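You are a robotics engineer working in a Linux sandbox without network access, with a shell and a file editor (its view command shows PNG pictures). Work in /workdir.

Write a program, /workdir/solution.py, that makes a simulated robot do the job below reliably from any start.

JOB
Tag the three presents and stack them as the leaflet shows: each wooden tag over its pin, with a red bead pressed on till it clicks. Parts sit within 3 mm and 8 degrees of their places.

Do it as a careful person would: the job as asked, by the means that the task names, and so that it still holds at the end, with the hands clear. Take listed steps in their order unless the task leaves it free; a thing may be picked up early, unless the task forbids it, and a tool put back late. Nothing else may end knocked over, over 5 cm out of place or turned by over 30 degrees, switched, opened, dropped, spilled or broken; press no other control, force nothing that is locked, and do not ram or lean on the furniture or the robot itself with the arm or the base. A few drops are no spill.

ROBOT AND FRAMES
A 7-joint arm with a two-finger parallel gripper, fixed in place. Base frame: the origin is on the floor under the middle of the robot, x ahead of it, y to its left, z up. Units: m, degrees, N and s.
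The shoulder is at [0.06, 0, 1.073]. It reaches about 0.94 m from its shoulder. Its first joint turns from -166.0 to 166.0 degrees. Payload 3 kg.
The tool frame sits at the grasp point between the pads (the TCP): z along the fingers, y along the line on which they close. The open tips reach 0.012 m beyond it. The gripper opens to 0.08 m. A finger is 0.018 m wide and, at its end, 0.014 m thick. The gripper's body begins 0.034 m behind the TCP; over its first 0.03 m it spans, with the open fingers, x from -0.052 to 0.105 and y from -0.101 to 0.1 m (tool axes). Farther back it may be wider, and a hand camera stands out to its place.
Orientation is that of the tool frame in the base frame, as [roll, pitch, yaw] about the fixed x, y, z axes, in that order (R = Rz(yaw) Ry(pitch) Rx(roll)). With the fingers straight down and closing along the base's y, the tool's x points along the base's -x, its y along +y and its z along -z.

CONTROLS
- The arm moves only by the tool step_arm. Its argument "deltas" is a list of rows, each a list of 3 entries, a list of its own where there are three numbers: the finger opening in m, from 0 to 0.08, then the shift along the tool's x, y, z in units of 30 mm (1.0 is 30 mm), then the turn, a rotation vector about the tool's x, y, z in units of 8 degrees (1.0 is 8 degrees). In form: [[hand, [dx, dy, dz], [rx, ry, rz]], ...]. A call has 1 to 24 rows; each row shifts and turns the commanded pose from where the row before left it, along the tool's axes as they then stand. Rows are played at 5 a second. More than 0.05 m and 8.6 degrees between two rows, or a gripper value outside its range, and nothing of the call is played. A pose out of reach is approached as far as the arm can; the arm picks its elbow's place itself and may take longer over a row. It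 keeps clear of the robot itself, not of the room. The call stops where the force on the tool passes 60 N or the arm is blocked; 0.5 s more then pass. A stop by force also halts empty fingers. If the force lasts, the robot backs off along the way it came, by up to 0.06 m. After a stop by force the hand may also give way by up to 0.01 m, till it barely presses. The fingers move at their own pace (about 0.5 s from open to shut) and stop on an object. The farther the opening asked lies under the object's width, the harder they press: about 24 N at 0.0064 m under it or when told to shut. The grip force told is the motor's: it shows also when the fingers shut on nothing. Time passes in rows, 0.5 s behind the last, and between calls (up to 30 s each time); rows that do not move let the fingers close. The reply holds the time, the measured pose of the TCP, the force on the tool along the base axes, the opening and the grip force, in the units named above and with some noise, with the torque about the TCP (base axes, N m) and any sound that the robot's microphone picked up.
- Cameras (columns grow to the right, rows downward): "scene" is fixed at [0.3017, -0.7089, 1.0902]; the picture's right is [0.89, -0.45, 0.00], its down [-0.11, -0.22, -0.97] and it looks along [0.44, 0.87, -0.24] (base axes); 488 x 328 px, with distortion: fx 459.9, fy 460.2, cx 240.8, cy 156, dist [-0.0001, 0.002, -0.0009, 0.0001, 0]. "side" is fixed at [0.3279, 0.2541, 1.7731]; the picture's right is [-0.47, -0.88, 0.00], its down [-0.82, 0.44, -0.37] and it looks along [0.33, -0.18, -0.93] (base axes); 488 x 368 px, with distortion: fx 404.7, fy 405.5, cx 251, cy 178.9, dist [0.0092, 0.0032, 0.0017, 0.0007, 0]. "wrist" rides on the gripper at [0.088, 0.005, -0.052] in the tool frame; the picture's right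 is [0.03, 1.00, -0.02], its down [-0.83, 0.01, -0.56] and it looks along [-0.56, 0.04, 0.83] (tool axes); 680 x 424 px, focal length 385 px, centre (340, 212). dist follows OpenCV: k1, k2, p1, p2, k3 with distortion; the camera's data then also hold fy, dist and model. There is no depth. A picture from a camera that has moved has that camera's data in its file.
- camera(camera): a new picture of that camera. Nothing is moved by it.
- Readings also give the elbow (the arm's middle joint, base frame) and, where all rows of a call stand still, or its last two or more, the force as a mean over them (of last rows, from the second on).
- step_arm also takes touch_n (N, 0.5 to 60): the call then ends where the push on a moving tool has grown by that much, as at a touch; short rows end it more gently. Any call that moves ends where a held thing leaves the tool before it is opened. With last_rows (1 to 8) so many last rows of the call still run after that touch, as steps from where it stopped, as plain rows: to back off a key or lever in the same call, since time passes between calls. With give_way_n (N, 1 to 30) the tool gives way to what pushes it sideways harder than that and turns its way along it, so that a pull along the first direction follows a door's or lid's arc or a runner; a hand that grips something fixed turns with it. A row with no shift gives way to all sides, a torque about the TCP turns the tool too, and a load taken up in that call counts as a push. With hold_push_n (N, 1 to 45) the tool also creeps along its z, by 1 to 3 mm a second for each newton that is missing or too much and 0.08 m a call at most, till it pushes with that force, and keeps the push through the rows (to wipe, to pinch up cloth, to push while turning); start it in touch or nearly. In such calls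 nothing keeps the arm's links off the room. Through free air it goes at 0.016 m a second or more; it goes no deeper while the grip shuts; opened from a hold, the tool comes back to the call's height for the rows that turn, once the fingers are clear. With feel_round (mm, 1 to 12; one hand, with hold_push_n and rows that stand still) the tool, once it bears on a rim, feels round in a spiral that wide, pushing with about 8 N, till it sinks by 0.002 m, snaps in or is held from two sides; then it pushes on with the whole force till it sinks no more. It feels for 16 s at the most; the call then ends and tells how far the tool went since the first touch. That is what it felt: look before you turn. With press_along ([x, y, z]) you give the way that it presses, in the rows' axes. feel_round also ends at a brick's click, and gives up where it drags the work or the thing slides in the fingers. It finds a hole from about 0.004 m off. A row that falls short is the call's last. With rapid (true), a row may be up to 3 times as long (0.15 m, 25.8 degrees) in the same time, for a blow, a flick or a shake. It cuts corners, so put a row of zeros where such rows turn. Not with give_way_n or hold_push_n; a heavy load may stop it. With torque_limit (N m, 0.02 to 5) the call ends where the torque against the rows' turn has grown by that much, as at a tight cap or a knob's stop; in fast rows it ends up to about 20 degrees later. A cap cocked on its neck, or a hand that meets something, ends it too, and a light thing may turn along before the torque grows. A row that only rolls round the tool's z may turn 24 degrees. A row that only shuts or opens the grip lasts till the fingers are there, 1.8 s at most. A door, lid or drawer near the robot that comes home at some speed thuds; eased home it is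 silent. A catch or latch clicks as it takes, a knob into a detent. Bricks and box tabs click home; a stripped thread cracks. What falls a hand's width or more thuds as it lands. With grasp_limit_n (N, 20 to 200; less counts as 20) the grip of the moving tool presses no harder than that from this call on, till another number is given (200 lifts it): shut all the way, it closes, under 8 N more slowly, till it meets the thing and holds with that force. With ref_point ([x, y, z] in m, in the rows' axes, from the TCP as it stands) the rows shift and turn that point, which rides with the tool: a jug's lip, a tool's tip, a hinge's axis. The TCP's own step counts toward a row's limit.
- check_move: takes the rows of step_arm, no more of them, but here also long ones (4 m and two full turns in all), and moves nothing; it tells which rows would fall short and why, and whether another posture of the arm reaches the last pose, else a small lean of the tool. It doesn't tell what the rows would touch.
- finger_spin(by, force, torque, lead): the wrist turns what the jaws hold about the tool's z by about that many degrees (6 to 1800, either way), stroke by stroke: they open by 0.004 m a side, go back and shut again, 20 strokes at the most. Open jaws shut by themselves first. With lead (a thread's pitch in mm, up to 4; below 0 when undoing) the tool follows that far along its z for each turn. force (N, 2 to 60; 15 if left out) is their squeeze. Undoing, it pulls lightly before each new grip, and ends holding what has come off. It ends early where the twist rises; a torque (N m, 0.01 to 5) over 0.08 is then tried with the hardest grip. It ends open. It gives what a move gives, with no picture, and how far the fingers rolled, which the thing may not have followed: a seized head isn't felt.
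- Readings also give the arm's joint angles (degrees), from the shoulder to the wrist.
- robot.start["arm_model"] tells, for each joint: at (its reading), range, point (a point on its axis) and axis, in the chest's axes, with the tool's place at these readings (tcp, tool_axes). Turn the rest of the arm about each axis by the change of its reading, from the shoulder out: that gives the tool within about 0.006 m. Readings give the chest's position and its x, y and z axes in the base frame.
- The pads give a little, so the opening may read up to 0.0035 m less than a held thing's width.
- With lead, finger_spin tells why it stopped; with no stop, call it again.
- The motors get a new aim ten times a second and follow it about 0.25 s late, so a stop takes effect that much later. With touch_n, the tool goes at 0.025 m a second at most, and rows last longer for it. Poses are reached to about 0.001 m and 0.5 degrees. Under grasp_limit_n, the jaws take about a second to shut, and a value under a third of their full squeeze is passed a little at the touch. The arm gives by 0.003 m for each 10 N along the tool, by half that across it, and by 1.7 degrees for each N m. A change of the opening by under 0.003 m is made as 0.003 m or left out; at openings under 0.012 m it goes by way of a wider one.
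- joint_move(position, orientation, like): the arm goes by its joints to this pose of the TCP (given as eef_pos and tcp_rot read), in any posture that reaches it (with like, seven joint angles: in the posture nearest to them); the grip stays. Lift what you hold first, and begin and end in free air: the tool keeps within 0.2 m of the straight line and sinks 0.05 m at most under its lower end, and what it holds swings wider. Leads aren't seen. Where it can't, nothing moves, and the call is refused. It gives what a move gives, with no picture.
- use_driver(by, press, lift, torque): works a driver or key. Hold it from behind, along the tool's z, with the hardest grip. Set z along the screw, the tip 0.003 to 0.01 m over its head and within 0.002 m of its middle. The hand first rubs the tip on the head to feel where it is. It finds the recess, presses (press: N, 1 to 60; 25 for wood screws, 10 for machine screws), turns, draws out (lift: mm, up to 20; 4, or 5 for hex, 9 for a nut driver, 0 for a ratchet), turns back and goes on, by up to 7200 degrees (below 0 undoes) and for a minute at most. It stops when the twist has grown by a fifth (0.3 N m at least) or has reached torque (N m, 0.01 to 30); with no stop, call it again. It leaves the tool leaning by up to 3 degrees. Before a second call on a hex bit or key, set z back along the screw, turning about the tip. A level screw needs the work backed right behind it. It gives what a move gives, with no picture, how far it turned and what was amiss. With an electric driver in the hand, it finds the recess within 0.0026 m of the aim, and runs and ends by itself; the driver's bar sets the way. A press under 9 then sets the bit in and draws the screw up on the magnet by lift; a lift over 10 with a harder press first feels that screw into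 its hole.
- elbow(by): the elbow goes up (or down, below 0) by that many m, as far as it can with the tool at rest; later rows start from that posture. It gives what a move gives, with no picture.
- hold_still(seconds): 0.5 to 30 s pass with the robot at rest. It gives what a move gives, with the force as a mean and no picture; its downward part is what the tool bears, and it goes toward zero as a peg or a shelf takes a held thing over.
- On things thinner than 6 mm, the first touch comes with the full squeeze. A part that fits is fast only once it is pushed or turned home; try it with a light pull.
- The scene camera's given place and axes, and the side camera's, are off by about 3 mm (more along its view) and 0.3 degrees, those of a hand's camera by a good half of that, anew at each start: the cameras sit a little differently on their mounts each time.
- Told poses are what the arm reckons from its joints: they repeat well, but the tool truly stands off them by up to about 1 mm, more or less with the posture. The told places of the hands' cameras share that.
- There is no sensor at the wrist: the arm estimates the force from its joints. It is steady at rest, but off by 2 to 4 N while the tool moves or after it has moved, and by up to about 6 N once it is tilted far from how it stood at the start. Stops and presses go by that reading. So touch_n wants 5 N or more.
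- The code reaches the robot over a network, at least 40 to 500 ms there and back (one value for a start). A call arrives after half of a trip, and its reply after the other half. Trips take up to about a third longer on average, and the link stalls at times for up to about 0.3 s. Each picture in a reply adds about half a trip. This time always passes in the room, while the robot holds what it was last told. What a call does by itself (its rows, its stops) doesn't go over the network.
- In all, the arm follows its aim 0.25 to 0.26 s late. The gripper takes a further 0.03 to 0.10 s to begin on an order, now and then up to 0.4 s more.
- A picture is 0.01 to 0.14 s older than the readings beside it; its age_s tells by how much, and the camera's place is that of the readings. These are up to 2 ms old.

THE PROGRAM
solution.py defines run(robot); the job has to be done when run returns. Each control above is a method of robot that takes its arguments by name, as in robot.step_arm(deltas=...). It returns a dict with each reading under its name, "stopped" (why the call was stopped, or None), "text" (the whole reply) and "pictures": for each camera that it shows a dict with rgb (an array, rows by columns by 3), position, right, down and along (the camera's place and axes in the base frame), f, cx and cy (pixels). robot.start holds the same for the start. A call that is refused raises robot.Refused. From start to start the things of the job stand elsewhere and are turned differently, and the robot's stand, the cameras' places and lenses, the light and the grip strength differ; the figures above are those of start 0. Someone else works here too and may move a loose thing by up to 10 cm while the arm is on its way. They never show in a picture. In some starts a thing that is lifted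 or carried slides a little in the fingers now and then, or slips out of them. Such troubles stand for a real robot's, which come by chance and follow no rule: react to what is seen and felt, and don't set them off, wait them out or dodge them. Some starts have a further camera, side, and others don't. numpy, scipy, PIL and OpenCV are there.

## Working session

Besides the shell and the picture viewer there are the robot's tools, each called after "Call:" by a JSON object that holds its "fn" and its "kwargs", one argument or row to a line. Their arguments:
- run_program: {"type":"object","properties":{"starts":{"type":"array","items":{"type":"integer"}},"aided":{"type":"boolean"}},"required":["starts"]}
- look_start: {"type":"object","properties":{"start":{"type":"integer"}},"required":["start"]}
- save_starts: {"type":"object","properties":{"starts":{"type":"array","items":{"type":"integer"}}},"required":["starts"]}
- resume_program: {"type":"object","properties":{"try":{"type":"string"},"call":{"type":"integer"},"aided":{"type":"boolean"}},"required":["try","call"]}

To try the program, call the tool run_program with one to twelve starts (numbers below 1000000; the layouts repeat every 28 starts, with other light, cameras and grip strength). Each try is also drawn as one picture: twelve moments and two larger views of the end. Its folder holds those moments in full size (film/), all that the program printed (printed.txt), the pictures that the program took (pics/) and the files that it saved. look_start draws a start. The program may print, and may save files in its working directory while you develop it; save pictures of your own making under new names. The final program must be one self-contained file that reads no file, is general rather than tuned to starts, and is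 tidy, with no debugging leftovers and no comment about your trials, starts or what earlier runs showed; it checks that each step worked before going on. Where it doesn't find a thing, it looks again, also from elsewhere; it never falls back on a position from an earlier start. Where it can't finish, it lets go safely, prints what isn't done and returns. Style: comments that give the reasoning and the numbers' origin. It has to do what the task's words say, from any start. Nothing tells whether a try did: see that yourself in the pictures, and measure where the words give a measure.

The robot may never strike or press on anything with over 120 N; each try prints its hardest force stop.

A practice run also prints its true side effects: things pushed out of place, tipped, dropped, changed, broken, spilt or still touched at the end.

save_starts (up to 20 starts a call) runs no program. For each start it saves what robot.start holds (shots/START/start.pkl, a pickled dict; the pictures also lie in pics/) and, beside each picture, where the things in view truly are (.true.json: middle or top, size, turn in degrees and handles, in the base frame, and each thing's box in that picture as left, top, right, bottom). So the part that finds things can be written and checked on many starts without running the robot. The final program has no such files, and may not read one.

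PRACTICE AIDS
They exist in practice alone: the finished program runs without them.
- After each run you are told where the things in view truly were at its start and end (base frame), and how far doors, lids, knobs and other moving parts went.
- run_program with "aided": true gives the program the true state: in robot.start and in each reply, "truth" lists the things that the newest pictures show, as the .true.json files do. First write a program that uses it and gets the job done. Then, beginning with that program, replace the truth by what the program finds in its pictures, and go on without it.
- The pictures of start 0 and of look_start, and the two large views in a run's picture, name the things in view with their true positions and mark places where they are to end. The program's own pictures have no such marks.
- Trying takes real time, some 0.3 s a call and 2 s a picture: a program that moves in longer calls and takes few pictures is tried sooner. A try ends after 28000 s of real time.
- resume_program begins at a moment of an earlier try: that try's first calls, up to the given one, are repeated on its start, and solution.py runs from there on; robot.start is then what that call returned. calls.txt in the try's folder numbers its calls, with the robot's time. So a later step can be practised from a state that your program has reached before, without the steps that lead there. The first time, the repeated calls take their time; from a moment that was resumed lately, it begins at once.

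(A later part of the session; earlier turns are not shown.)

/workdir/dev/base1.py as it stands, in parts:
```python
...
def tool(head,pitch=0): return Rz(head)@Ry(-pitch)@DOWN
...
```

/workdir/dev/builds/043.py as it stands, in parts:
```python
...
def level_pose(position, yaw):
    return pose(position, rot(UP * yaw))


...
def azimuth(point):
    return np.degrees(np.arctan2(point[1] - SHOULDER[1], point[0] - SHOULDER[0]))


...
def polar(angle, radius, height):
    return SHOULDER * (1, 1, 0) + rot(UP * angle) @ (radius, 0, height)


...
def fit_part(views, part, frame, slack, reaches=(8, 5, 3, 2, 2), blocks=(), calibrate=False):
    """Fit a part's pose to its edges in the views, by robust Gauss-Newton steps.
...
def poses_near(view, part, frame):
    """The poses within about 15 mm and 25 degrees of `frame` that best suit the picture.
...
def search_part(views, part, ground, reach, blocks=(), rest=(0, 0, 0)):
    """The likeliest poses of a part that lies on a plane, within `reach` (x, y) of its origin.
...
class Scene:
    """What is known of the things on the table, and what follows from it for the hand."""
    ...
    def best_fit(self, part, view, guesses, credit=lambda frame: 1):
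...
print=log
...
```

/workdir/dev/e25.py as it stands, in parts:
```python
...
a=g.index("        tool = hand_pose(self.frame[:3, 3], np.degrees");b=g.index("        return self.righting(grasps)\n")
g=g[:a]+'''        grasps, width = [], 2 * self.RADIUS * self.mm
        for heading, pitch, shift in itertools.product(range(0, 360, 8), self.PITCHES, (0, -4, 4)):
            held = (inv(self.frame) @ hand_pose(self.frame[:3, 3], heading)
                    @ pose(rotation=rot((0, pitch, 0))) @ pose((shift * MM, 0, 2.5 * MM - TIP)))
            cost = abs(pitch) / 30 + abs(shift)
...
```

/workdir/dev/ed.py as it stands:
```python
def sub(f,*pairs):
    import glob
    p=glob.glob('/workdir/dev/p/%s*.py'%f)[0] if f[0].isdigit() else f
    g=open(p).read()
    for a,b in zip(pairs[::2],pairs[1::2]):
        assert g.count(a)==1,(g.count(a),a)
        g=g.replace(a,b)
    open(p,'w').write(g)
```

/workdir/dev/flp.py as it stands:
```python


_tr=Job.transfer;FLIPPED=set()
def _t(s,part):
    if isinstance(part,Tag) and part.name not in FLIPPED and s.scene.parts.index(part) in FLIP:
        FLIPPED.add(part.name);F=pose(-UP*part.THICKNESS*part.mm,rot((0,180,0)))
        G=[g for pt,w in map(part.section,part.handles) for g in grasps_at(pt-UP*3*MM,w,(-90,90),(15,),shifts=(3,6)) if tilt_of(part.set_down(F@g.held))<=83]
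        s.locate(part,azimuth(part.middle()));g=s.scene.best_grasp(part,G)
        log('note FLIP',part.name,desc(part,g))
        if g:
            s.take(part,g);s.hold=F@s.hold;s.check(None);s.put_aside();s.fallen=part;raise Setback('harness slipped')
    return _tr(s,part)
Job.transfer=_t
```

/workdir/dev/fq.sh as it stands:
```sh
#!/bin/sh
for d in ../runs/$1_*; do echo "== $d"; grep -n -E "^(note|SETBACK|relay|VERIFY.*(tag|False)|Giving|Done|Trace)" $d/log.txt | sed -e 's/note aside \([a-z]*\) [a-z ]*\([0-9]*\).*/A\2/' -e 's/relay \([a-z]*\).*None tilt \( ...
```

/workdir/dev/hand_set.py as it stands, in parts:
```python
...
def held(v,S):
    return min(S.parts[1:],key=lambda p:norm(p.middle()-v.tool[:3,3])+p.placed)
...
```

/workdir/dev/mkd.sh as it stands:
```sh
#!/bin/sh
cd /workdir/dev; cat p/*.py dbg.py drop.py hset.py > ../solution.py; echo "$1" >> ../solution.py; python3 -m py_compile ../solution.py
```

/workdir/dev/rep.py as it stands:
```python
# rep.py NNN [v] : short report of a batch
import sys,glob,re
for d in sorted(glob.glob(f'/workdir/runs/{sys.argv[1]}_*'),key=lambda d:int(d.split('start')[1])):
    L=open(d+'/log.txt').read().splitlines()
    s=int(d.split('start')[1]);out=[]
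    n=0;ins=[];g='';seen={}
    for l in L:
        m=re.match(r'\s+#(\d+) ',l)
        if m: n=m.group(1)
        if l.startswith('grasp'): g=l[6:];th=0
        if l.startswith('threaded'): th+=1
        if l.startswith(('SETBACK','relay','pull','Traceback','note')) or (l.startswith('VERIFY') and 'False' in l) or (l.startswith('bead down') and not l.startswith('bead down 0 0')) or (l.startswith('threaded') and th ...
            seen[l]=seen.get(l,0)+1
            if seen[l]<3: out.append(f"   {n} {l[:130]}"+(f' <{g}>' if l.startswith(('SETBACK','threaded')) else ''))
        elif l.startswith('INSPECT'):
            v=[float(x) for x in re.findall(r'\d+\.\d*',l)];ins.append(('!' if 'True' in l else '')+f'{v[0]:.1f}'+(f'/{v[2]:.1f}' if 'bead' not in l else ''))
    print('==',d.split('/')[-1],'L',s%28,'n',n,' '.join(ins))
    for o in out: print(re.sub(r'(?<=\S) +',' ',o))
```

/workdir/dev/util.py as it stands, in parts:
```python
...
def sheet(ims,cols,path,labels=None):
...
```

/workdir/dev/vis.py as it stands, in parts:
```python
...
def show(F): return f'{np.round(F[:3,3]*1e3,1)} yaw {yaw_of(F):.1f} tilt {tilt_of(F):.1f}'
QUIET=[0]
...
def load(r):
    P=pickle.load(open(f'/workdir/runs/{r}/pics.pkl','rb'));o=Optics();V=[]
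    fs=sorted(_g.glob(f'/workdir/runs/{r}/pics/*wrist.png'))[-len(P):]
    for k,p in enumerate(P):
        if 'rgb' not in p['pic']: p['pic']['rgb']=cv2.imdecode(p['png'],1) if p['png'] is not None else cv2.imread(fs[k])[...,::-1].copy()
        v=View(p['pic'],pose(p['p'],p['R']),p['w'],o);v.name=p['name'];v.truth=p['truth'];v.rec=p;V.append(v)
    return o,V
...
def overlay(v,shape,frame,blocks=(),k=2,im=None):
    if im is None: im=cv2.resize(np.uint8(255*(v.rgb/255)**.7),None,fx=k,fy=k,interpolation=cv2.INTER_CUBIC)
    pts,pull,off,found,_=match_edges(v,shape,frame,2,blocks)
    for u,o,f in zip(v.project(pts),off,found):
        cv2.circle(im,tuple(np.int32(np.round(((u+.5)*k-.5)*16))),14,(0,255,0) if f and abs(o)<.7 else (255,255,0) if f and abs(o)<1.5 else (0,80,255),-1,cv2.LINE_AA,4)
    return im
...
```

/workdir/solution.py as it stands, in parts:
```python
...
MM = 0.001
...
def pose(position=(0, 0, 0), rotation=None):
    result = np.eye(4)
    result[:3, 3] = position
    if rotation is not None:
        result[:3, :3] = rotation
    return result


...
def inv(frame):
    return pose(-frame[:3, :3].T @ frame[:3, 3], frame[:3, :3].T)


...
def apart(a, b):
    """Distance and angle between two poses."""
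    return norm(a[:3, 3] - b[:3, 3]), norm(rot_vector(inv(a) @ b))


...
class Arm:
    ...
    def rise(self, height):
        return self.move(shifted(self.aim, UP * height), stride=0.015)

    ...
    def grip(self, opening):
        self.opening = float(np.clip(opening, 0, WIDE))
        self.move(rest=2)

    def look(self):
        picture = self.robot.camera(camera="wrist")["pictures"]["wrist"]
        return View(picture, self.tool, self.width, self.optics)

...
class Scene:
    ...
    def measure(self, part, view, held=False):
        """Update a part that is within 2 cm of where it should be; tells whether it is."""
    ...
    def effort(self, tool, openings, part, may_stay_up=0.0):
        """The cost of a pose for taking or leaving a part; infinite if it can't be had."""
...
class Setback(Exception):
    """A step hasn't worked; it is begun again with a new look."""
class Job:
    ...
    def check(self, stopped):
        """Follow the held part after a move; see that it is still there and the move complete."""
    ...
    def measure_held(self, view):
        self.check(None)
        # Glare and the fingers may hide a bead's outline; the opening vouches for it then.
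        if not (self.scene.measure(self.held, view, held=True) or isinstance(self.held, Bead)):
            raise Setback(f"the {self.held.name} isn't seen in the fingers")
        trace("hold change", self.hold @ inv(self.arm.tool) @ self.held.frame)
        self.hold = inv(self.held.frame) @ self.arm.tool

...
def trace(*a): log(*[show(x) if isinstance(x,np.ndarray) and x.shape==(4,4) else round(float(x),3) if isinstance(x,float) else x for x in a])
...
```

```bash
cd /workdir/dev; cat > /tmp/e.py <<'EOF'
import sys; sys.path.insert(0,'/workdir/dev')
from ed import sub
sub('30','''        self.frame = None
        self.samples = []
''','''        self.frame = None
        self.misses = []        # the holds with which it has failed to come up
        self.samples = []
''','''        for point, width in map(self.section, self.handles):
            handle = pose(''','''        for rank, (point, width) in enumerate(map(self.section, self.handles)):
            handle = pose(''','''(-90, 90), (10, 15), 3,
                                              shifts=(4,), kind="flat"))''','''(-90, 90), (10, 15),
                                              3 + rank / 3, shifts=(4,), kind="flat"))''')
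sub('60','''            cost = grasp.cost + self.effort(tool, (grasp.opening, grasp.width), part,
                                            1.5 * MM if grasp.kind == "flat" else 0)
''','''            cost = grasp.cost + 2 * sum(np.allclose(grasp.held, miss) for miss in part.misses)
            cost += self.effort(tool, (grasp.opening, grasp.width), part,
                                1.5 * MM if grasp.kind == "flat" else 0)
''')
sub('70','''        missed = (inv(part.frame @ grasp.pose) @ self.arm.tool)[:3, 3] * (1, 0, 1)
        self.held, self.hold, self.held_width = part, grasp.held @ pose(missed), self.arm.width
        part.placed = False
        self.check(self.arm.rise(0.02))
        self.measure_held(self.arm.look())
''','''        off = (inv(part.frame @ grasp.pose) @ self.arm.tool)[:3, 3] * (1, 0, 1)
        self.held, self.hold, self.held_width = part, grasp.held @ pose(off), self.arm.width
        part.placed = False
        try:
            self.check(self.arm.rise(0.02))
            self.measure_held(self.arm.look())
        except Setback:
            part.misses.append(grasp.held)
            raise
''','''        self.check(None)
        # Glare and the fingers may hide a bead's outline; the opening vouches for it then.
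        if not (self.scene.measure(self.held, view, held=True) or isinstance(self.held, Bead)):
            raise Setback(f"the {self.held.name} isn't seen in the fingers")
        trace("hold change", self.hold @ inv(self.arm.tool) @ self.held.frame)
        self.hold = inv(self.held.frame) @ self.arm.tool
''','''        """See how the held part sits in the fingers, in which it may slide or swing."""
        self.check(None)
        part, before = self.held, self.hold
        seen = self.scene.measure(part, view, held=True)
        trace("hold change", self.hold @ inv(self.arm.tool) @ self.held.frame)
        self.hold = inv(part.frame) @ self.arm.tool
        if self.arm.opening > 0 and (not seen or apart(before, self.hold)[0] > 0.01):
            self.arm.grip(0)        # only now does the opening tell whether the fingers are empty
            self.check(None)
        # Glare and the fingers may hide a bead's outline; the opening vouches for it then.
        if not (seen or isinstance(part, Bead)):
            raise Setback(f"the {part.name} isn't seen in the fingers")
''')
EOF
python3 /tmp/e.py && ./mkd.sh "WHICH=();SHARE=(0,.9);SEED=3;FLIP=(5,)"; cat flp.py >> ../solution.py; python3 -m py_compile ../solution.py; cp ../solution.py builds/044.py; cat swv.py; cat drop.py hset.py
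```

```text
_work=Job.work;_tt=Job.thread_tag;DONE=set()
def _thread(s):
    tag=s.held
    if tag.name in DONE: return _tt(s)
    DONE.add(tag.name);tag.TURNS=[(a,b,(11,-14,25)[s.scene.tags.index(tag)]) for a,b,_ in Tag.TURNS]
    try: return _tt(s)
    finally: del tag.TURNS
Job.thread_tag=_thread
def _w(s):
    _work(s)
    for tag,ang in zip(s.scene.tags,(-20,12,-12)):
        log('note harness swivel',tag.name)
        g=s.scene.best_grasp(tag,tag.grasps(),tag.goals())
        tag.goal=lambda turn=(0,0,0),tag=tag,ang=ang: Part.goal(tag,(0,0,ang))
        try: s.swivel(tag,g)
        except Setback as e: log('note harness failed',e);s.recover()
        finally: del tag.goal
    s.persist(s.assemble,tries=14)
Job.work=_w

# practice harness: let go of parts in mid-carry
DROPPED=set();_getattr=Spy.__getattr__;_bring=Job.bring;CARRY=[None]
RNG=None
def _b(s,gap):
    global RNG
    RNG=RNG or np.random.default_rng(int(s.scene.brown.mm*1e9)+SEED)
    i=s.scene.parts.index(s.held)
    if i in WHICH and i not in DROPPED: CARRY[0]=i
    try: return _bring(s,gap)
    finally: CARRY[0]=None
Job.bring=_b
def _g(s,name):
    f=_getattr(s,name)
    def call(**k):
        if name=='step_arm' and CARRY[0] is not None and len(k['deltas'])>=4 and 'touch_n' not in k:
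            DROPPED.add(CARRY[0]);CARRY[0]=None;d=k['deltas'];r=int(RNG.uniform(*SHARE)*len(d));w=min(.08,JOB[0].arm.width+.012)
            rows=d[:r]+[[w,*x[1:]] for x in d[r:r+2]]
            log('note DROP',JOB[0].held.name,r,len(d));o=dict(f(deltas=rows));o['stopped']='the held thing left the tool'
            o2=f(deltas=[[w,[0,0,-.7],[0,0,0]]]);o.update({a:b for a,b in o2.items() if a!='stopped'});return o
        return f(**k)
    return call
Spy.__getattr__=_g

print=log
_persist=Job.persist
LAST=[]
def _p(s,step,tries):
    def guarded():
        try: step()
        except Setback as e:
            LAST.append(str(e))
            if len(LAST)>3 and len(set(LAST[-4:]))==1 and 'slipped' not in LAST[-1]: log('note STUCK',e);s.recover();return
            raise
    return _persist(s,guarded,tries+10)
Job.persist=_p
```

```bash
cd /workdir/dev; sed -i 's|3 + rank / 3, shifts=(4,)|3 - rank / 3, shifts=(4,)|' ../solution.py; cp ../solution.py builds/044.py; grep -c "3 - rank / 3" ../solution.py
```

```text
1
```

Call:
{"fn": "run_program", "kwargs": {
  "starts": [228,216],
  "aided": true
}}

```text
start 228: the program ran to its end; ended at 589 s after 359 calls; force stops 0; side effects: none; picture: runs/044_start228/film.png
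truly, at the start (base frame, m): big brown present middle [0.473, 0.604, 0.78], turned 165.0 degrees; slim green present middle [0.309, 0.665, 0.78], turned 163.0 degrees; starry present middle [0.207, 0.83, 0.78], turned 75.0 degrees; reindeer tag middle [0.738, 0.442, 0.762], turned -47.0 degrees; nutcracker tag middle [0.672, 0.486, 0.762], turned -19.0 degrees; candy cane tag middle [0.616, 0.518, 0.762], turned 142.0 degrees; red bead middle [0.677, 0.314, 0.761], turned -110.0 degrees; red bead middle [0.551, 0.365, 0.761], turned 20.0 degrees; red bead middle [0.578, 0.378, 0.761], turned 58.0 degrees
truly, at the end (base frame, m): big brown present middle [0.443, 0.621, 0.78], turned 165.0 degrees; slim green present middle [0.44, 0.621, 0.822], turned 165.0 degrees; starry present middle [0.363, 0.642, 0.822], turned 165.0 degrees; reindeer tag middle [0.51, 0.599, 0.797], turned 165.0 degrees; nutcracker tag middle [0.44, 0.618, 0.838], turned 165.0 degrees; candy cane tag middle [0.362, 0.639, 0.838], turned 165.0 degrees; red bead middle [0.354, 0.609, 0.848], turned 19.0 degrees; red bead middle [0.43, 0.582, 0.848], turned -92.0 degrees; red bead middle [0.508, 0.587, 0.806], turned 125.0 degrees; tagging board middle [0.447, 0.555, 0.753], turned -32.0 degrees; tagging leaflet middle [0.633, 0.803, 0.878], turned -41.0 degrees

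start 216: the program ran to its end; ended at 538 s after 327 calls; force stops 0; side effects: none; picture: runs/044_start216/film.png
truly, at the start (base frame, m): big brown present middle [0.643, 0.505, 0.779], turned -83.0 degrees; slim green present middle [0.437, 0.816, 0.776], turned -135.0 degrees; starry present middle [0.396, 0.682, 0.779], turned 91.0 degrees; reindeer tag middle [0.823, 0.229, 0.761], turned -44.0 degrees; nutcracker tag middle [0.774, 0.298, 0.761], turned -39.0 degrees; candy cane tag middle [0.731, 0.347, 0.761], turned -48.0 degrees; red bead middle [0.734, 0.121, 0.759], turned -41.0 degrees; red bead middle [0.74, 0.151, 0.759], turned -12.0 degrees; red bead middle [0.672, 0.207, 0.759], turned -20.0 degrees
truly, at the end (base frame, m): big brown present middle [0.588, 0.456, 0.779], turned -79.0 degrees; slim green present middle [0.589, 0.453, 0.821], turned -79.0 degrees; starry present middle [0.605, 0.373, 0.821], turned -78.0 degrees; reindeer tag middle [0.578, 0.528, 0.795], turned -79.0 degrees; nutcracker tag middle [0.593, 0.455, 0.838], turned -79.0 degrees; candy cane tag middle [0.609, 0.374, 0.838], turned -79.0 degrees; red bead middle [0.639, 0.38, 0.847], turned 68.0 degrees; red bead middle [0.63, 0.461, 0.847], turned -22.0 degrees; red bead middle [0.59, 0.531, 0.805], turned -2.0 degrees; tagging board middle [0.591, 0.452, 0.751], turned -54.0 degrees; tagging leaflet middle [0.887, 0.567, 0.876], turned -59.0 degrees
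```

```bash
cd /workdir/dev; ./fq.sh 044; python3 fg.py 44;  cat p/*.py dbg.py swv.py | sed -e 's/g=s.scene.best_grasp(tag,tag.grasps(),tag.goals())/g=s.scene.best_grasp(tag,tag.straddles(),[tag.goal()])/' > ../solution.py; cp ../solution.py builds/045.py; python3 -m py_compile ../solution.py
```

```text
== ../runs/044_start216
188:Rgreen5 202:A0 408:VreindeerT 455:VnutcrackerT 460: FLIP candy None 509:VcandyT 701:Done: the presents are stacked and tagged, and all three beads hav 
== ../runs/044_start228
113:Rstarry0 127:A0 282:VreindeerT 326:VnutcrackerT 330: FLIP candy 1.8s 344:A75 350:h 397:Rcandy180 418:! candy cane tag slipped out of the fingers 462:Rcandy180 476:A80 541:VcandyT 725:Done: the presents are stacked and tagged, and all three beads hav 
('candy', 'y-15', '-165') {'MISS': 1} ['044:228 MISS 1.2'] []
('candy', 'y-15', '0') {'ok': 1} [] ['0.1']
('candy', 'y-16', '-170') {'ok': 1} [] ['0.2']
('reindeer', 'y-41', '0') {'ok': 1} [] ['0.0']
```

Call:
{"fn": "run_program", "kwargs": {
  "starts": [223,210,224],
  "aided": true
}}

```text
start 223: the program ran to its end; ended at 941 s after 587 calls; force stops 0; side effects: none; picture: runs/045_start223/film.png
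truly, at the start (base frame, m): big brown present middle [0.473, 0.537, 0.771], turned -44.0 degrees; slim green present middle [0.317, 0.736, 0.771], turned -39.0 degrees; starry present middle [0.247, 0.768, 0.771], turned -46.0 degrees; reindeer tag middle [0.706, 0.317, 0.752], turned -61.0 degrees; nutcracker tag middle [0.649, 0.376, 0.752], turned -58.0 degrees; candy cane tag middle [0.604, 0.433, 0.752], turned -52.0 degrees; red bead middle [0.609, 0.204, 0.751], turned 34.0 degrees; red bead middle [0.605, 0.264, 0.751], turned -107.0 degrees; red bead middle [0.499, 0.302, 0.751], turned 87.0 degrees; tagging board middle [0.445, 0.52, 0.742], turned -48.0 degrees
truly, at the end (base frame, m): big brown present middle [0.439, 0.599, 0.771], turned -43.0 degrees; slim green present middle [0.442, 0.597, 0.814], turned -43.0 degrees; starry present middle [0.503, 0.539, 0.814], turned -43.0 degrees; reindeer tag middle [0.388, 0.653, 0.788], turned -45.0 degrees; nutcracker tag middle [0.445, 0.599, 0.831], turned -43.0 degrees; candy cane tag middle [0.505, 0.543, 0.831], turned -45.0 degrees; red bead middle [0.527, 0.566, 0.841], turned 48.0 degrees; red bead middle [0.471, 0.628, 0.841], turned -57.0 degrees; red bead middle [0.396, 0.663, 0.798], turned 144.0 degrees; tagging board middle [0.445, 0.52, 0.742], turned -48.0 degrees; tagging leaflet middle [0.585, 0.853, 0.867], turned -56.0 degrees
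Trying again: the reindeer tag doesn't sit right on the brown present.
Trying again: the nutcracker tag doesn't sit right on the green present.
Trying again: the candy cane tag doesn't sit right on the starry present.
Trying again: the red bead isn't where it was.
Done: the presents are stacked and tagged, and all three beads have clicked.
t 941.4 calls 587 pics 142 cpu 95

start 210: the program ran to its end; ended at 586 s after 362 calls; force stops 0; side effects: none; picture: runs/045_start210/film.png
truly, at the start (base frame, m): big brown present middle [0.308, 0.618, 0.785], turned -118.0 degrees; slim green present middle [0.145, 0.757, 0.785], turned 172.0 degrees; starry present middle [0.038, 0.786, 0.785], turned 147.0 degrees; reindeer tag middle [0.63, 0.512, 0.766], turned 155.0 degrees; nutcracker tag middle [0.554, 0.555, 0.766], turned 171.0 degrees; candy cane tag middle [0.482, 0.594, 0.766], turned 137.0 degrees; red bead middle [0.558, 0.407, 0.765], turned 137.0 degrees; red bead middle [0.474, 0.433, 0.765], turned 145.0 degrees; red bead middle [0.458, 0.506, 0.765], turned 60.0 degrees; tagging board middle [0.31, 0.633, 0.756], turned -32.0 degrees
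truly, at the end (base frame, m): big brown present middle [0.309, 0.62, 0.785], turned -118.0 degrees; slim green present middle [0.307, 0.617, 0.829], turned -119.0 degrees; starry present middle [0.266, 0.542, 0.829], turned -118.0 degrees; reindeer tag middle [0.347, 0.684, 0.802], turned -118.0 degrees; nutcracker tag middle [0.311, 0.616, 0.847], turned -119.0 degrees; candy cane tag middle [0.27, 0.54, 0.847], turned -119.0 degrees; red bead middle [0.298, 0.525, 0.857], turned -120.0 degrees; red bead middle [0.36, 0.68, 0.813], turned -142.0 degrees; red bead middle [0.345, 0.596, 0.857], turned 73.0 degrees; tagging board middle [0.31, 0.633, 0.756], turned -32.0 degrees; tagging leaflet middle [0.369, 0.956, 0.881], turned -29.0 degrees
Trying again: the reindeer tag doesn't sit right on the brown present.
Trying again: the nutcracker tag doesn't sit right on the green present.
Trying again: the candy cane tag doesn't sit right on the starry present.
Giving up: 'NoneType' object has no attribute 'pose'.
Done: the presents are stacked and tagged, and all three beads have clicked.
t 585.7 calls 362 pics 93 cpu 55

start 224: the program ran to its end; ended at 975 s after 598 calls; force stops 0; side effects: none; picture: runs/045_start224/film.png
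truly, at the start (base frame, m): big brown present middle [0.661, 0.104, 0.772], turned -176.0 degrees; slim green present middle [0.641, 0.31, 0.772], turned 40.0 degrees; starry present middle [0.77, 0.432, 0.772], turned -6.0 degrees; reindeer tag middle [0.758, -0.227, 0.754], turned -84.0 degrees; nutcracker tag middle [0.751, -0.148, 0.754], turned -90.0 degrees; candy cane tag middle [0.751, -0.082, 0.754], turned -89.0 degrees; red bead middle [0.644, -0.218, 0.753], turned 16.0 degrees; red bead middle [0.572, -0.1, 0.753], turned 144.0 degrees; red bead middle [0.635, -0.126, 0.753], turned 122.0 degrees
truly, at the end (base frame, m): big brown present middle [0.678, 0.099, 0.773], turned -175.0 degrees; slim green present middle [0.676, 0.099, 0.815], turned -175.0 degrees; starry present middle [0.594, 0.093, 0.815], turned -175.0 degrees; reindeer tag middle [0.75, 0.101, 0.789], turned -176.0 degrees; nutcracker tag middle [0.677, 0.094, 0.831], turned -177.0 degrees; candy cane tag middle [0.595, 0.089, 0.831], turned -177.0 degrees; red bead middle [0.597, 0.058, 0.841], turned 122.0 degrees; red bead middle [0.752, 0.088, 0.799], turned 42.0 degrees; red bead middle [0.679, 0.058, 0.841], turned 140.0 degrees; tagging board middle [0.695, 0.079, 0.745], turned -89.0 degrees; tagging leaflet middle [1.003, 0.183, 0.87], turned -89.0 degrees
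Trying again: the brown present is nowhere to be seen.
Trying again: the reindeer tag doesn't sit right on the brown present.
Trying again: the nutcracker tag doesn't sit right on the green present.
Trying again: the candy cane tag doesn't sit right on the starry present.
Trying again: the red bead isn't where it was.
Done: the presents are stacked and tagged, and all three beads have clicked.
t 974.8 calls 598 pics 152 cpu 107
```

```bash
cd /workdir/dev; python3 rep.py 045
```

```text
== 045_start210 L 14 n 362 !1.8/1.5 1.4/0.2 0.9/0.1 0.6/0.7 1.1/0.0 0.9/0.8
   92 VERIFY reindeer tag False [ 0.57 0. 11.13]
   92 SETBACK the reindeer tag doesn't sit right on the brown present <reindeer tag 2.1s y-41 sh0 L[0 0] tw23>
   105 note swivel reindeer tag None
   147 VERIFY nutcracker tag False [ 0.61 0. 14.26]
   147 SETBACK the nutcracker tag doesn't sit right on the green present <nutcracker tag 0.4s y-40 sh0 L[0 0] tw32>
   163 note swivel nutcracker tag 0.2f y-84 sh0 L[0 0] tw67
   203 VERIFY candy cane tag False [ 0.23 0. 25.25]
   203 SETBACK the candy cane tag doesn't sit right on the starry present <candy cane tag 3.7f y-15 sh0 L[0 0] tw-8>
   218 note swivel candy cane tag 1.5f y-70 sh0 L[0 0] tw106
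   359 note harness swivel reindeer tag
== 045_start223 L 27 n 587 !2.0/1.0 0.2/0.1 0.4/0.1 0.2/0.1 1.0/0.3 0.7/0.4 0.1/0.1 !4.8/4.1 !1.3/20.1 !1.2/12.6 !0.1/12.7 0.2/0.1 !3.6/3.4 0.8/1.8 1.1/0.2 0.5/1.6 0.2/0.1 0.2/0.1 0.7/1.8 1.1/0.2 0.3/1.6
   71 pull [-35. 60.62 0. ] 0.029 2646
   93 pull [-17.5 30.31 0. ] 0.019 2646
   139 VERIFY reindeer tag False [ 0.21 0. 10.94]
   139 SETBACK the reindeer tag doesn't sit right on the brown present <reindeer tag 2.2s y-41 sh4 L[0 0] tw184>
   155 note swivel reindeer tag None
   196 VERIFY nutcracker tag False [ 0.61 0. 13.86]
   196 SETBACK the nutcracker tag doesn't sit right on the green present <nutcracker tag 0.9s y-40 sh0 L[0 0] tw179>
   213 note swivel nutcracker tag 0.4f y-84 sh0 L[0 0] tw-26
   256 VERIFY candy cane tag False [ 0.5 0. 25.44]
   256 SETBACK the candy cane tag doesn't sit right on the starry present <candy cane tag 1.8s y-15 sh2 L[0 0] tw180>
   273 note swivel candy cane tag 0.2f y-70 sh0 L[0 0] tw25
   322 SETBACK the red bead isn't where it was <red bead 0.0s y0 sh0 L[0 0] tw58>
   440 note harness swivel reindeer tag
   450 note harness swivel nutcracker tag
   460 note harness swivel candy cane tag
   507 note swivel reindeer tag 0.4f y-54 sh0 L[0 0] tw-39
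   525 note swivel nutcracker tag 0.3f y-84 sh0 L[0 0] tw3
   542 note swivel candy cane tag 0.3f y-70 sh0 L[0 0] tw-18
== 045_start224 L 0 n 598 !6.0/10.5 1.0/0.4 0.1/0.1 0.3/0.6 0.8/0.5 0.9/2.4 !2.1/0.4 !2.9/3.9 !0.5/20.2 !0.9/11.8 !1.0/13.1 0.6/0.1 0.8/0.0 0.1/0.8 1.1/1.5 0.8/1.7
   31 SETBACK the brown present is nowhere to be seen <>
   144 threaded None [ 0.51 15. 11.56] <reindeer tag 2.3s y-41 sh0 L[0 0] tw205>
   152 threaded None [ 0.46 15.12 11.7 ] <reindeer tag 2.3s y-41 sh0 L[0 0] tw205>
   161 threaded None [ 0.28 5.58 11.23] <reindeer tag 2.3s y-41 sh0 L[0 0] tw205>
   166 VERIFY reindeer tag False [ 0.14 0. 10.83]
   166 SETBACK the reindeer tag doesn't sit right on the brown present <reindeer tag 2.3s y-41 sh0 L[0 0] tw205>
   179 note swivel reindeer tag None
   179 relay reindeer tag None tilt 0.0
   179 note slide [25. 0. 0.] [-0. -0. 0.]
   218 VERIFY nutcracker tag False [ 0.72 0. 14.15]
   218 SETBACK the nutcracker tag doesn't sit right on the green present <nutcracker tag 1.1s y-40 sh0 L[0 0] tw193>
   231 note swivel nutcracker tag 0.2f y-84 sh0 L[0 0] tw68
   267 VERIFY candy cane tag False [ 0.3 0. 24.85]
   267 SETBACK the candy cane tag doesn't sit right on the starry present <candy cane tag 2.6s y-15 sh4 L[0 0] tw188>
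   283 note swivel candy cane tag 1.5f y-70 sh0 L[0 0] tw106
   336 SETBACK the red bead isn't where it was <red bead 0.3s y0 sh0 L[0 0] tw164>
   463 note harness swivel reindeer tag
   473 note harness swivel nutcracker tag
   483 note harness swivel candy cane tag
   552 note swivel reindeer tag 0.2f y-54 sh0 L[0 0] tw64
   567 note swivel nutcracker tag 0.3f y-84 sh0 L[0 0] tw94
   582 note swivel candy cane tag 0.6f y-70 sh0 L[0 0] tw71
```

```bash
cd /workdir/dev; n=$(grep -n "SETBACK the brown" ../runs/045_start224/log.txt | cut -d: -f1); sed -n "1,$((n+14))p" ../runs/045_start224/log.txt | grep -v step_ | grep -v elbow| sed -e 's/  */ /g' | cut -c1-170; echo; head -12 ../runs/042_start224/log.txt | cut -c1-170;  head -12 ../runs/035_start224/log.txt | cut -c1-170
```

```text
 #2 pic 0
 TRUTH big brown present (0.661, 0.104, 0.772) -176.0 0
 TRUTH slim green present (0.641, 0.31, 0.772) 40.0 0
 TRUTH starry present (0.77, 0.432, 0.772) -6.0 0
 TRUTH reindeer tag (0.758, -0.227, 0.754) -84.0 0
 TRUTH nutcracker tag (0.751, -0.148, 0.754) -90.0 0
 TRUTH candy cane tag (0.751, -0.082, 0.754) -89.0 0
 TRUTH red bead (0.644, -0.218, 0.753) 16.0 0
 TRUTH red bead (0.572, -0.1, 0.753) 144.0 0
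 TRUTH red bead (0.635, -0.126, 0.753) 122.0 0
 #4 pic 1
 #6 pic 2
 #8 pic 3
 #12 pic 4
 #16 pic 5
 #20 pic 6
 #24 pic 7
 #28 pic 8
 #31 pic 9
SETBACK the brown present is nowhere to be seen
 #36 pic 10
 #39 pic 11
 #41 pic 12
brown present fit 0.893 710.0 [667.2 106.8 780.3] yaw -175.3 tilt 0.9 True [[198, 70, 71], [164, 108, 74]]
 #43 pic 13

   #1 2.1 step_ n=7  [ 451.6  200.9 1125.5] F [-0.37, -1.4, -0.67] w 80.0 q [36, -21, -8, 132, -3, 69, 5]  
   #2 pic 0
      TRUTH big brown present (0.661, 0.104, 0.772) -176.0 0
      TRUTH slim green present (0.641, 0.31, 0.772) 40.0 0
      TRUTH starry present (0.77, 0.432, 0.772) -6.0 0
      TRUTH reindeer tag (0.758, -0.227, 0.754) -84.0 0
      TRUTH nutcracker tag (0.751, -0.148, 0.754) -90.0 0
      TRUTH candy cane tag (0.751, -0.082, 0.754) -89.0 0
      TRUTH red bead (0.644, -0.218, 0.753) 16.0 0
      TRUTH red bead (0.572, -0.1, 0.753) 144.0 0
      TRUTH red bead (0.635, -0.126, 0.753) 122.0 0
   #3 5.3 step_ n=9  [ 329.2  346.7 1125.9] F [-0.36, -0.2, -1.15] w 80.0 q [47, -21, 4, 133, 2, 68, 1]  
   #1 2.1 step_ n=7  [ 451.4  200.8 1125.4] F [0.14, -1.34, -1.51] w 80.0 q [36, -21, -8, 132, -3, 69, 4]  
   #2 pic 0
   #3 5.4 step_ n=9  [ 329.9  347.4 1125.1] F [0.29, -0.23, -2.05] w 80.0 q [47, -21, 5, 133, 1, 68, 1]  
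   #4 pic 1
   #5 9.8 step_ n=14  [ 499.5   16.6 1124.9] F [-0.31, -0.92, -1.11] w 80.0 q [22, -22, -18, 133, -7, 68, 8]  
   #6 pic 2
   #7 12.6 step_ n=6  [ 495.4  -60.2 1125.3] F [-0.72, -0.88, -0.97] w 80.0 q [18, -23, -23, 132, -9, 69, 10]  
   #8 13.5 elbow n=0 {'by': 0.2} [ 495.4  -60.2 1125.4] F [-1.2, -0.3, -1.1] w 80.0 q [18, -23, -23, 132, -9, 69, 10]  {'out of reach, approached as far as the arm can': 
   #9 pic 3
   #10 16.6 step_ n=12  [ 433.7  234.2 1124.4] F [-0.67, -1.1, -1.27] w 80.0 q [38, -21, -6, 133, -2, 68, 4]  
   #11 pic 4
   #12 20.7 step_ n=17  [661.9 129.1 902.4] F [-0.5, -0.7, -0.8] w 80.0 q [25, 24, -13, 112, 8, 44, 77]  
```

```bash
cd /workdir/dev; cat util.py; cat sv.py; ls ../runs/045_start224/pics | head -5; for d in ../runs/0[2-4]*; do [ -f $d/log.txt ] && awk -v d=$(basename $d) '/ pic /{n++} /^calibrated/{if(n!=6)printf "%s:%d ", d, n-5; exit}' $d/log.txt; done
```

```text
import json,pickle,glob,numpy as np,cv2
def truth(s):
    T={}
    for f in sorted(glob.glob(f'/workdir/shots/{s}/pics/*.true.json')):
        for t in json.load(open(f))['things']:
            T[(t['name'],tuple(t.get('centre',t.get('top',[]))))]=t
    return list(T.values())
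def start(s): return pickle.load(open(f'/workdir/shots/{s}/start.pkl','rb'))
def sheet(ims,cols,path,labels=None):
    h=max(i.shape[0] for i in ims);w=max(i.shape[1] for i in ims)
    rows=(len(ims)+cols-1)//cols
    S=np.zeros((rows*h,cols*w,3),np.uint8)
    for k,i in enumerate(ims):
        if i.ndim==2: i=np.dstack([i]*3)
        S[k//cols*h:k//cols*h+i.shape[0],k%cols*w:k%cols*w+i.shape[1]]=i
        if labels is not None: cv2.putText(S,str(labels[k]),(k%cols*w+4,k//cols*h+18),0,0.6,(255,255,0),2)
    cv2.imwrite(path,S[...,::-1])
# sv.py run k1 k2 ... (or run:k) : pictures with the state known at the NEXT picture (suffix b: state before; r: raw; f: fittings only)
from vis import *
import sys
ims=[];ks=sys.argv[2:];z=2 if len(ks)==1 else 1;R={}
for a in ks:
    run=sys.argv[1]
    if ':' in a: s,a=a.split(':');run=run.split('_')[0]+'_start'+s
    if run not in R: R[run]=load(run)
    o,V=R[run]
    k=int(a.rstrip('brf'));v=V[k];S=scene_at(V[min(k+(a[-1]!='b'),len(V)-1)]);im=None
    for p in S.parts:
        if p.frame is not None and a[-1] not in 'rf': im=overlay(v,p,p.frame,S.blocks([p]),z,im)
    if im is None: im=cv2.resize(np.uint8(255*(v.rgb/255)**.7),None,fx=z,fy=z)
    if a[-1]=='f':
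        for b in S.board.fittings():
            c=v.project(apply(b.frame,np.array([(-1,-1,1),(1,-1,1),(1,1,1),(-1,1,1)])*b.half))
            cv2.polylines(im,[np.int32(((c+.5)*z-.5)*16)],True,(0,255,255),1,cv2.LINE_AA,4)
    ims.append(im)
sheet(ims,min(2,len(ims)),'../v/a.png',ks)
000_scene.json
000_scene.png
000_side.json
000_side.png
000_wrist.json
020_start28:2 021_start204:3 021_start206:2 035_start224:3 035_start226:4 038_start226:4 042_start224:3 045_start224:13 
```

```bash
cd /workdir/dev; cat vis.py; python3 sv.py 045_start224 0r 2r 12r 2>&1 | tail -3
```

```text
import glob as _g,time,os
for _f in sorted(_g.glob('/workdir/dev/p/*.py')): exec(compile(open(_f).read(),_f,'exec'))
from util import *
np.set_printoptions(suppress=True,precision=2,linewidth=200)
def show(F): return f'{np.round(F[:3,3]*1e3,1)} yaw {yaw_of(F):.1f} tilt {tilt_of(F):.1f}'
QUIET=[0]
def trace(*a):
    if not QUIET[0]: print(*[show(x) if isinstance(x,np.ndarray) and x.shape==(4,4) else round(float(x),3) if isinstance(x,float) else x for x in a])
def load(r):
    P=pickle.load(open(f'/workdir/runs/{r}/pics.pkl','rb'));o=Optics();V=[]
    fs=sorted(_g.glob(f'/workdir/runs/{r}/pics/*wrist.png'))[-len(P):]
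    for k,p in enumerate(P):
        if 'rgb' not in p['pic']: p['pic']['rgb']=cv2.imdecode(p['png'],1) if p['png'] is not None else cv2.imread(fs[k])[...,::-1].copy()
        v=View(p['pic'],pose(p['p'],p['R']),p['w'],o);v.name=p['name'];v.truth=p['truth'];v.rec=p;V.append(v)
    return o,V
def scene_at(v):
    S=Scene();p=v.rec;v.optics.correction=p['corr'];S.board.frame=p['board'];S.board.mm=p['mm']
    for part,(f,pl) in zip(S.parts,p['state']): part.frame=f;part.placed=pl;part.mm=p['mm']
    return S
def overlay(v,shape,frame,blocks=(),k=2,im=None):
    if im is None: im=cv2.resize(np.uint8(255*(v.rgb/255)**.7),None,fx=k,fy=k,interpolation=cv2.INTER_CUBIC)
    pts,pull,off,found,_=match_edges(v,shape,frame,2,blocks)
    for u,o,f in zip(v.project(pts),off,found):
        cv2.circle(im,tuple(np.int32(np.round(((u+.5)*k-.5)*16))),14,(0,255,0) if f and abs(o)<.7 else (255,255,0) if f and abs(o)<1.5 else (0,80,255),-1,cv2.LINE_AA,4)
    return im
def true_frame(part,t,s):
    if isinstance(part,Present): return level_pose([*t['centre'][:2],t['centre'][2]+.0165*s],t['yaw'])
    return level_pose(t['centre'],t['yaw'])@pose(-(part.low+part.high)/2*s*MM)
```

View /workdir/v/a.png

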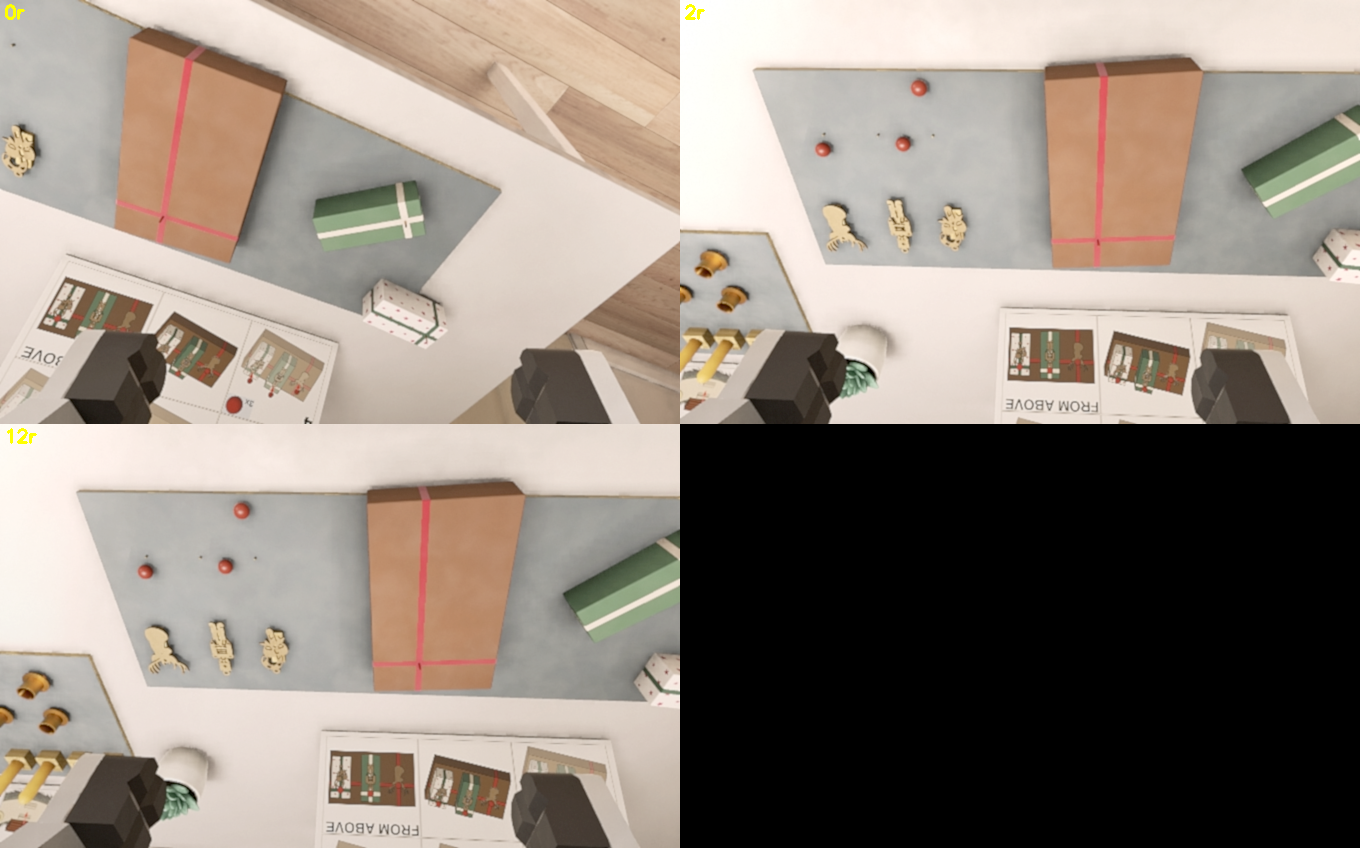

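```bash
cd /workdir/dev; cat > fs.py <<'EOF'
from vis import *
import sys
QUIET[0]=1
for run,ks in (('045_start224',(0,2,3,12)),('035_start226',(0,2,3)),('021_start204',(0,2)),('021_start206',(0,1)),('020_start28',(0,1))):
    o,V=load(run);print(run,'mm',V[-1].rec['mm']*1e3,show(V[20].rec['state'][0][0]))
    for k in ks:
        v=V[k];S=Scene();o.correction=np.eye(4);a=azimuth(v.tool[:3,3])
        G=search_part([v],S.brown,level_pose(polar(a,.66,.75),a),(.3,.35))
        for g in G[:3]:
            f=fit_part([v],S.brown,g,S.brown.SLACK,(12,8,8,5,5,3,3,2))
            print('  ',k,show(g),'->',show(f.frame),round(f.score,2),f.count)
EOF
python3 fs.py
```

```text
045_start224 mm 0.9366626165046258 [661.8 105.3 788. ] yaw -175.4 tilt 0.0
   0 [659.1 104.5 793.2] yaw -176.8 tilt 0.0 -> [666.  103.2 783.7] yaw -174.8 tilt 1.9 0.33 710.0
   0 [611.3  67.6 793.2] yaw 3.2 tilt 0.0 -> [609.   69.  803.1] yaw 4.3 tilt 1.9 0.18 594.0
   0 [694.5 107.9 793.2] yaw -176.8 tilt 0.0 -> [712.3 105.5 777.4] yaw -174.7 tilt 2.5 0.13 710.0
   2 [657.1 104.3 793.2] yaw -173.8 tilt 0.0 -> [662.8 106.4 782.5] yaw -175.6 tilt 3.5 0.57 674.0
   2 [694.3 107.9 793.2] yaw -173.8 tilt 0.0 -> [703.9 110.  781.4] yaw -175.7 tilt 2.8 0.29 710.0
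   2 [625.5  65.6 793.2] yaw 6.2 tilt 0.0 -> [620.3  65.7 801.7] yaw 5.3 tilt 3.7 0.0 710.0
   3 [191.9 822.9 793.2] yaw 1.1 tilt 0.0 -> [189.  837.6 791.2] yaw -2.0 tilt 7.0 0.18 710.0
   3 [173.8 822.5 793.2] yaw 1.1 tilt 0.0 -> [174.7 827.9 799.9] yaw -0.2 tilt 8.5 0.13 710.0
   3 [144.4 822.5 793.2] yaw 1.1 tilt 0.0 -> [144.9 842.9 788. ] yaw 0.0 tilt 7.7 0.11 650.0
   12 [657.2 103.3 793.2] yaw -173.9 tilt 0.0 -> [663.2 106.3 782. ] yaw -175.6 tilt 3.5 0.61 670.0
   12 [694.4 109.1 793.2] yaw -173.9 tilt 0.0 -> [703.7 109.8 781.3] yaw -175.7 tilt 3.1 0.16 710.0
   12 [623.3  66.8 793.2] yaw 6.1 tilt 0.0 -> [623.1  66.5 795.4] yaw 5.1 tilt 2.4 0.0 702.0
035_start226 mm 0.9296284838254469 [323.3 400.7 799. ] yaw -167.2 tilt 0.0
   0 [-276.6  474.4  793.2] yaw -104.5 tilt 0.0 -> [-278.4  474.5  787.7] yaw -105.2 tilt 6.7 0.17 670.0
   0 [-256.3  559.1  793.2] yaw -104.5 tilt 0.0 -> [-250.5  556.8  803. ] yaw -102.3 tilt 3.5 0.1 702.0
   0 [-311.3  576.   793.2] yaw 167.5 tilt 0.0 -> [-308.7  572.4  796.3] yaw 165.1 tilt 2.4 0.15 712.0
   2 [162.3 535.2 793.2] yaw 78.4 tilt 0.0 -> [167.4 536.7 760.3] yaw 81.0 tilt 20.8 0.07 555.0
   2 [ 59.6 494.2 793.2] yaw 170.4 tilt 0.0 -> [ 65.8 496.  783.1] yaw 171.1 tilt 9.4 0.03 554.0
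   2 [126.7 539.1 793.2] yaw -101.6 tilt 0.0 -> [126.4 523.  787.1] yaw -100.4 tilt 7.3 0.0 547.0
   3 [312.4 389.2 793.2] yaw -174.6 tilt 0.0 -> [317.2 389.7 783.2] yaw -174.2 tilt 1.2 1.0 448.0
   3 [396.4 456.3 793.2] yaw 97.4 tilt 0.0 -> [397.9 455.3 793.7] yaw 95.9 tilt 1.4 0.39 671.0
   3 [381.5 304.4 793.2] yaw -82.6 tilt 0.0 -> [363.2 299.6 825.4] yaw -83.9 tilt 1.9 0.48 344.0
021_start204 mm 0.9466455051708219 [430.3 481.4 800.8] yaw -35.4 tilt 0.0
   0 [-417.6  634.   793.2] yaw 53.2 tilt 0.0 -> [-416.4  626.8  797.7] yaw 61.7 tilt 6.2 0.19 434.0
   0 [-392.7  668.1  793.2] yaw 53.2 tilt 0.0 -> [-399.6  670.2  787.8] yaw 54.0 tilt 0.4 0.33 606.0
   0 [-386.5  678.9  793.2] yaw 53.2 tilt 0.0 -> [-385.   677.4  794.5] yaw 54.3 tilt 1.5 0.18 639.0
   2 [437.1 485.9 793.2] yaw -35.9 tilt 0.0 -> [435.7 484.9 796.8] yaw -35.5 tilt 0.3 0.98 710.0
   2 [401.5 512.2 793.2] yaw -35.9 tilt 0.0 -> [402.4 508.3 797.3] yaw -35.6 tilt 0.1 0.28 710.0
   2 [455.8 516.2 793.2] yaw 144.1 tilt 0.0 -> [461.6 508.1 799.2] yaw 148.1 tilt 7.7 0.16 750.0
021_start206 mm 0.9842398301801738 [476.1 519.7 796.1] yaw -104.9 tilt 0.0
   0 [479.  527.3 793.2] yaw -105.7 tilt 0.0 -> [479.8 528.8 794. ] yaw -105.7 tilt 3.2 0.51 683.0
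   0 [511.3 512.5 793.2] yaw 74.3 tilt 0.0 -> [513.1 519.6 794.5] yaw 75.0 tilt 0.1 0.06 699.0
   0 [490.5 566.7 793.2] yaw -105.7 tilt 0.0 -> [495.6 572.8 783.7] yaw -104.9 tilt 6.1 0.08 710.0
   1 [449.9 631.5 793.2] yaw 163.2 tilt 0.0 -> [441.5 624.9 802.9] yaw 165.8 tilt 1.3 0.07 713.0
   1 [477.7 586.1 793.2] yaw -12.8 tilt 0.0 -> [494.5 574.6 806.3] yaw -20.3 tilt 11.7 0.03 547.0
   1 [272.5 685.9 793.2] yaw 75.2 tilt 0.0 -> [276.5 693.9 782.3] yaw 76.4 tilt 4.0 0.14 710.0
020_start28 mm 0.9359738090375123 [661.2 104.7 788. ] yaw -175.5 tilt 0.0
   0 [655.4 100.5 793.2] yaw -174.3 tilt 0.0 -> [662.4 105.2 781.8] yaw -176.0 tilt 2.1 0.32 710.0
   0 [622.6  64.3 793.2] yaw 5.7 tilt 0.0 -> [616.8  60.1 805.3] yaw 5.7 tilt 5.2 0.11 685.0
   0 [611.4  63.3 793.2] yaw 5.7 tilt 0.0 -> [604.3  57.6 810.5] yaw 5.7 tilt 4.6 0.21 627.0
   1 [656.7 102.6 793.2] yaw -177.5 tilt 0.0 -> [664.6 101.9 779.3] yaw -175.2 tilt 3.9 0.68 710.0
   1 [622.7  65.7 793.2] yaw 2.5 tilt 0.0 -> [617.   66.4 806.3] yaw 4.0 tilt 4.7 0.0 710.0
   1 [720.9  15.  793.2] yaw -85.5 tilt 0.0 -> [710.   16.  807.7] yaw -86.4 tilt 9.1 0.29 710.0
```

```bash
cd /workdir/dev; cat > fs2.py <<'EOF'
from vis import *
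import sys
QUIET[0]=1;ims=[]
for run,ks in (('045_start224',(0,2)),('021_start206',(0,)),('020_start28',(0,))):
    o,V=load(run)
    for k in ks:
        v=V[k];S=Scene();o.correction=np.eye(4);a=azimuth(v.tool[:3,3])
        G=search_part([v],S.brown,level_pose(polar(a,.66,.75),a),(.3,.35))
        f=fit_part([v],S.brown,G[0],S.brown.SLACK,(12,8,8,5,5,3,3,2))
        ims.append(overlay(v,S.brown,f.frame,(),1))
        u=fit_part([v],S.brown,G[0],(20,20,20,.01,.01,10),(8,6,4,3));u2=fit_part([v],S.brown,u.frame,S.brown.SLACK,(3,3,2,2))
        t=time.time();P=poses_near(v,S.brown,G[0]);b=S.best_fit(S.brown,v,P)
        print(run,k,'untilted',show(u2.frame),round(u2.score,2),'near',b and (show(b.frame),round(b.score,2)),round(time.time()-t,2))
        for R in ((20,12,8,6,4,3),(8,8,6,6,4,4,3,3)):
            u=fit_part([v],S.brown,G[0],(20,20,20,.01,.01,10),R);u2=fit_part([v],S.brown,u.frame,S.brown.SLACK,(3,3,2,2));print('     ',show(u2.frame),round(u2.score,2))
sheet(ims,2,'../v/a.png')
EOF
python3 fs2.py
```

```text
045_start224 0 untilted [665.5 103.5 784.6] yaw -174.9 tilt 1.5 0.33 near ('[672.5 102.  777.3] yaw -175.0 tilt 1.5', np.float64(0.84)) 0.66
      [669.6 103.1 781.8] yaw -175.2 tilt 0.4 0.8
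      [669.6 103.1 781.8] yaw -175.2 tilt 0.4 0.8
045_start224 2 untilted [667.4 107.  780.2] yaw -175.3 tilt 1.0 0.88 near ('[667.6 107.2 779.9] yaw -175.3 tilt 1.0', np.float64(0.89)) 0.64
      [667.6 107.2 779.9] yaw -175.3 tilt 1.0 0.89
      [667.6 107.2 779.9] yaw -175.3 tilt 1.0 0.89
021_start206 0 untilted [479.6 528.8 794.5] yaw -105.9 tilt 3.1 0.42 near ('[469.8 517.4 810. ] yaw -104.9 tilt 0.2', np.float64(0.98)) 0.59
      [479.6 528.8 794.5] yaw -105.9 tilt 3.1 0.4
      [479.6 528.8 794.5] yaw -105.9 tilt 3.1 0.41
020_start28 0 untilted [666.4 105.8 780.5] yaw -175.5 tilt 0.2 0.88 near ('[666.6 106.1 779.5] yaw -175.5 tilt 0.3', np.float64(0.89)) 0.63
      [666.6 106.  779.8] yaw -175.5 tilt 0.2 0.89
      [666.6 106.  779.6] yaw -175.5 tilt 0.3 0.89
```

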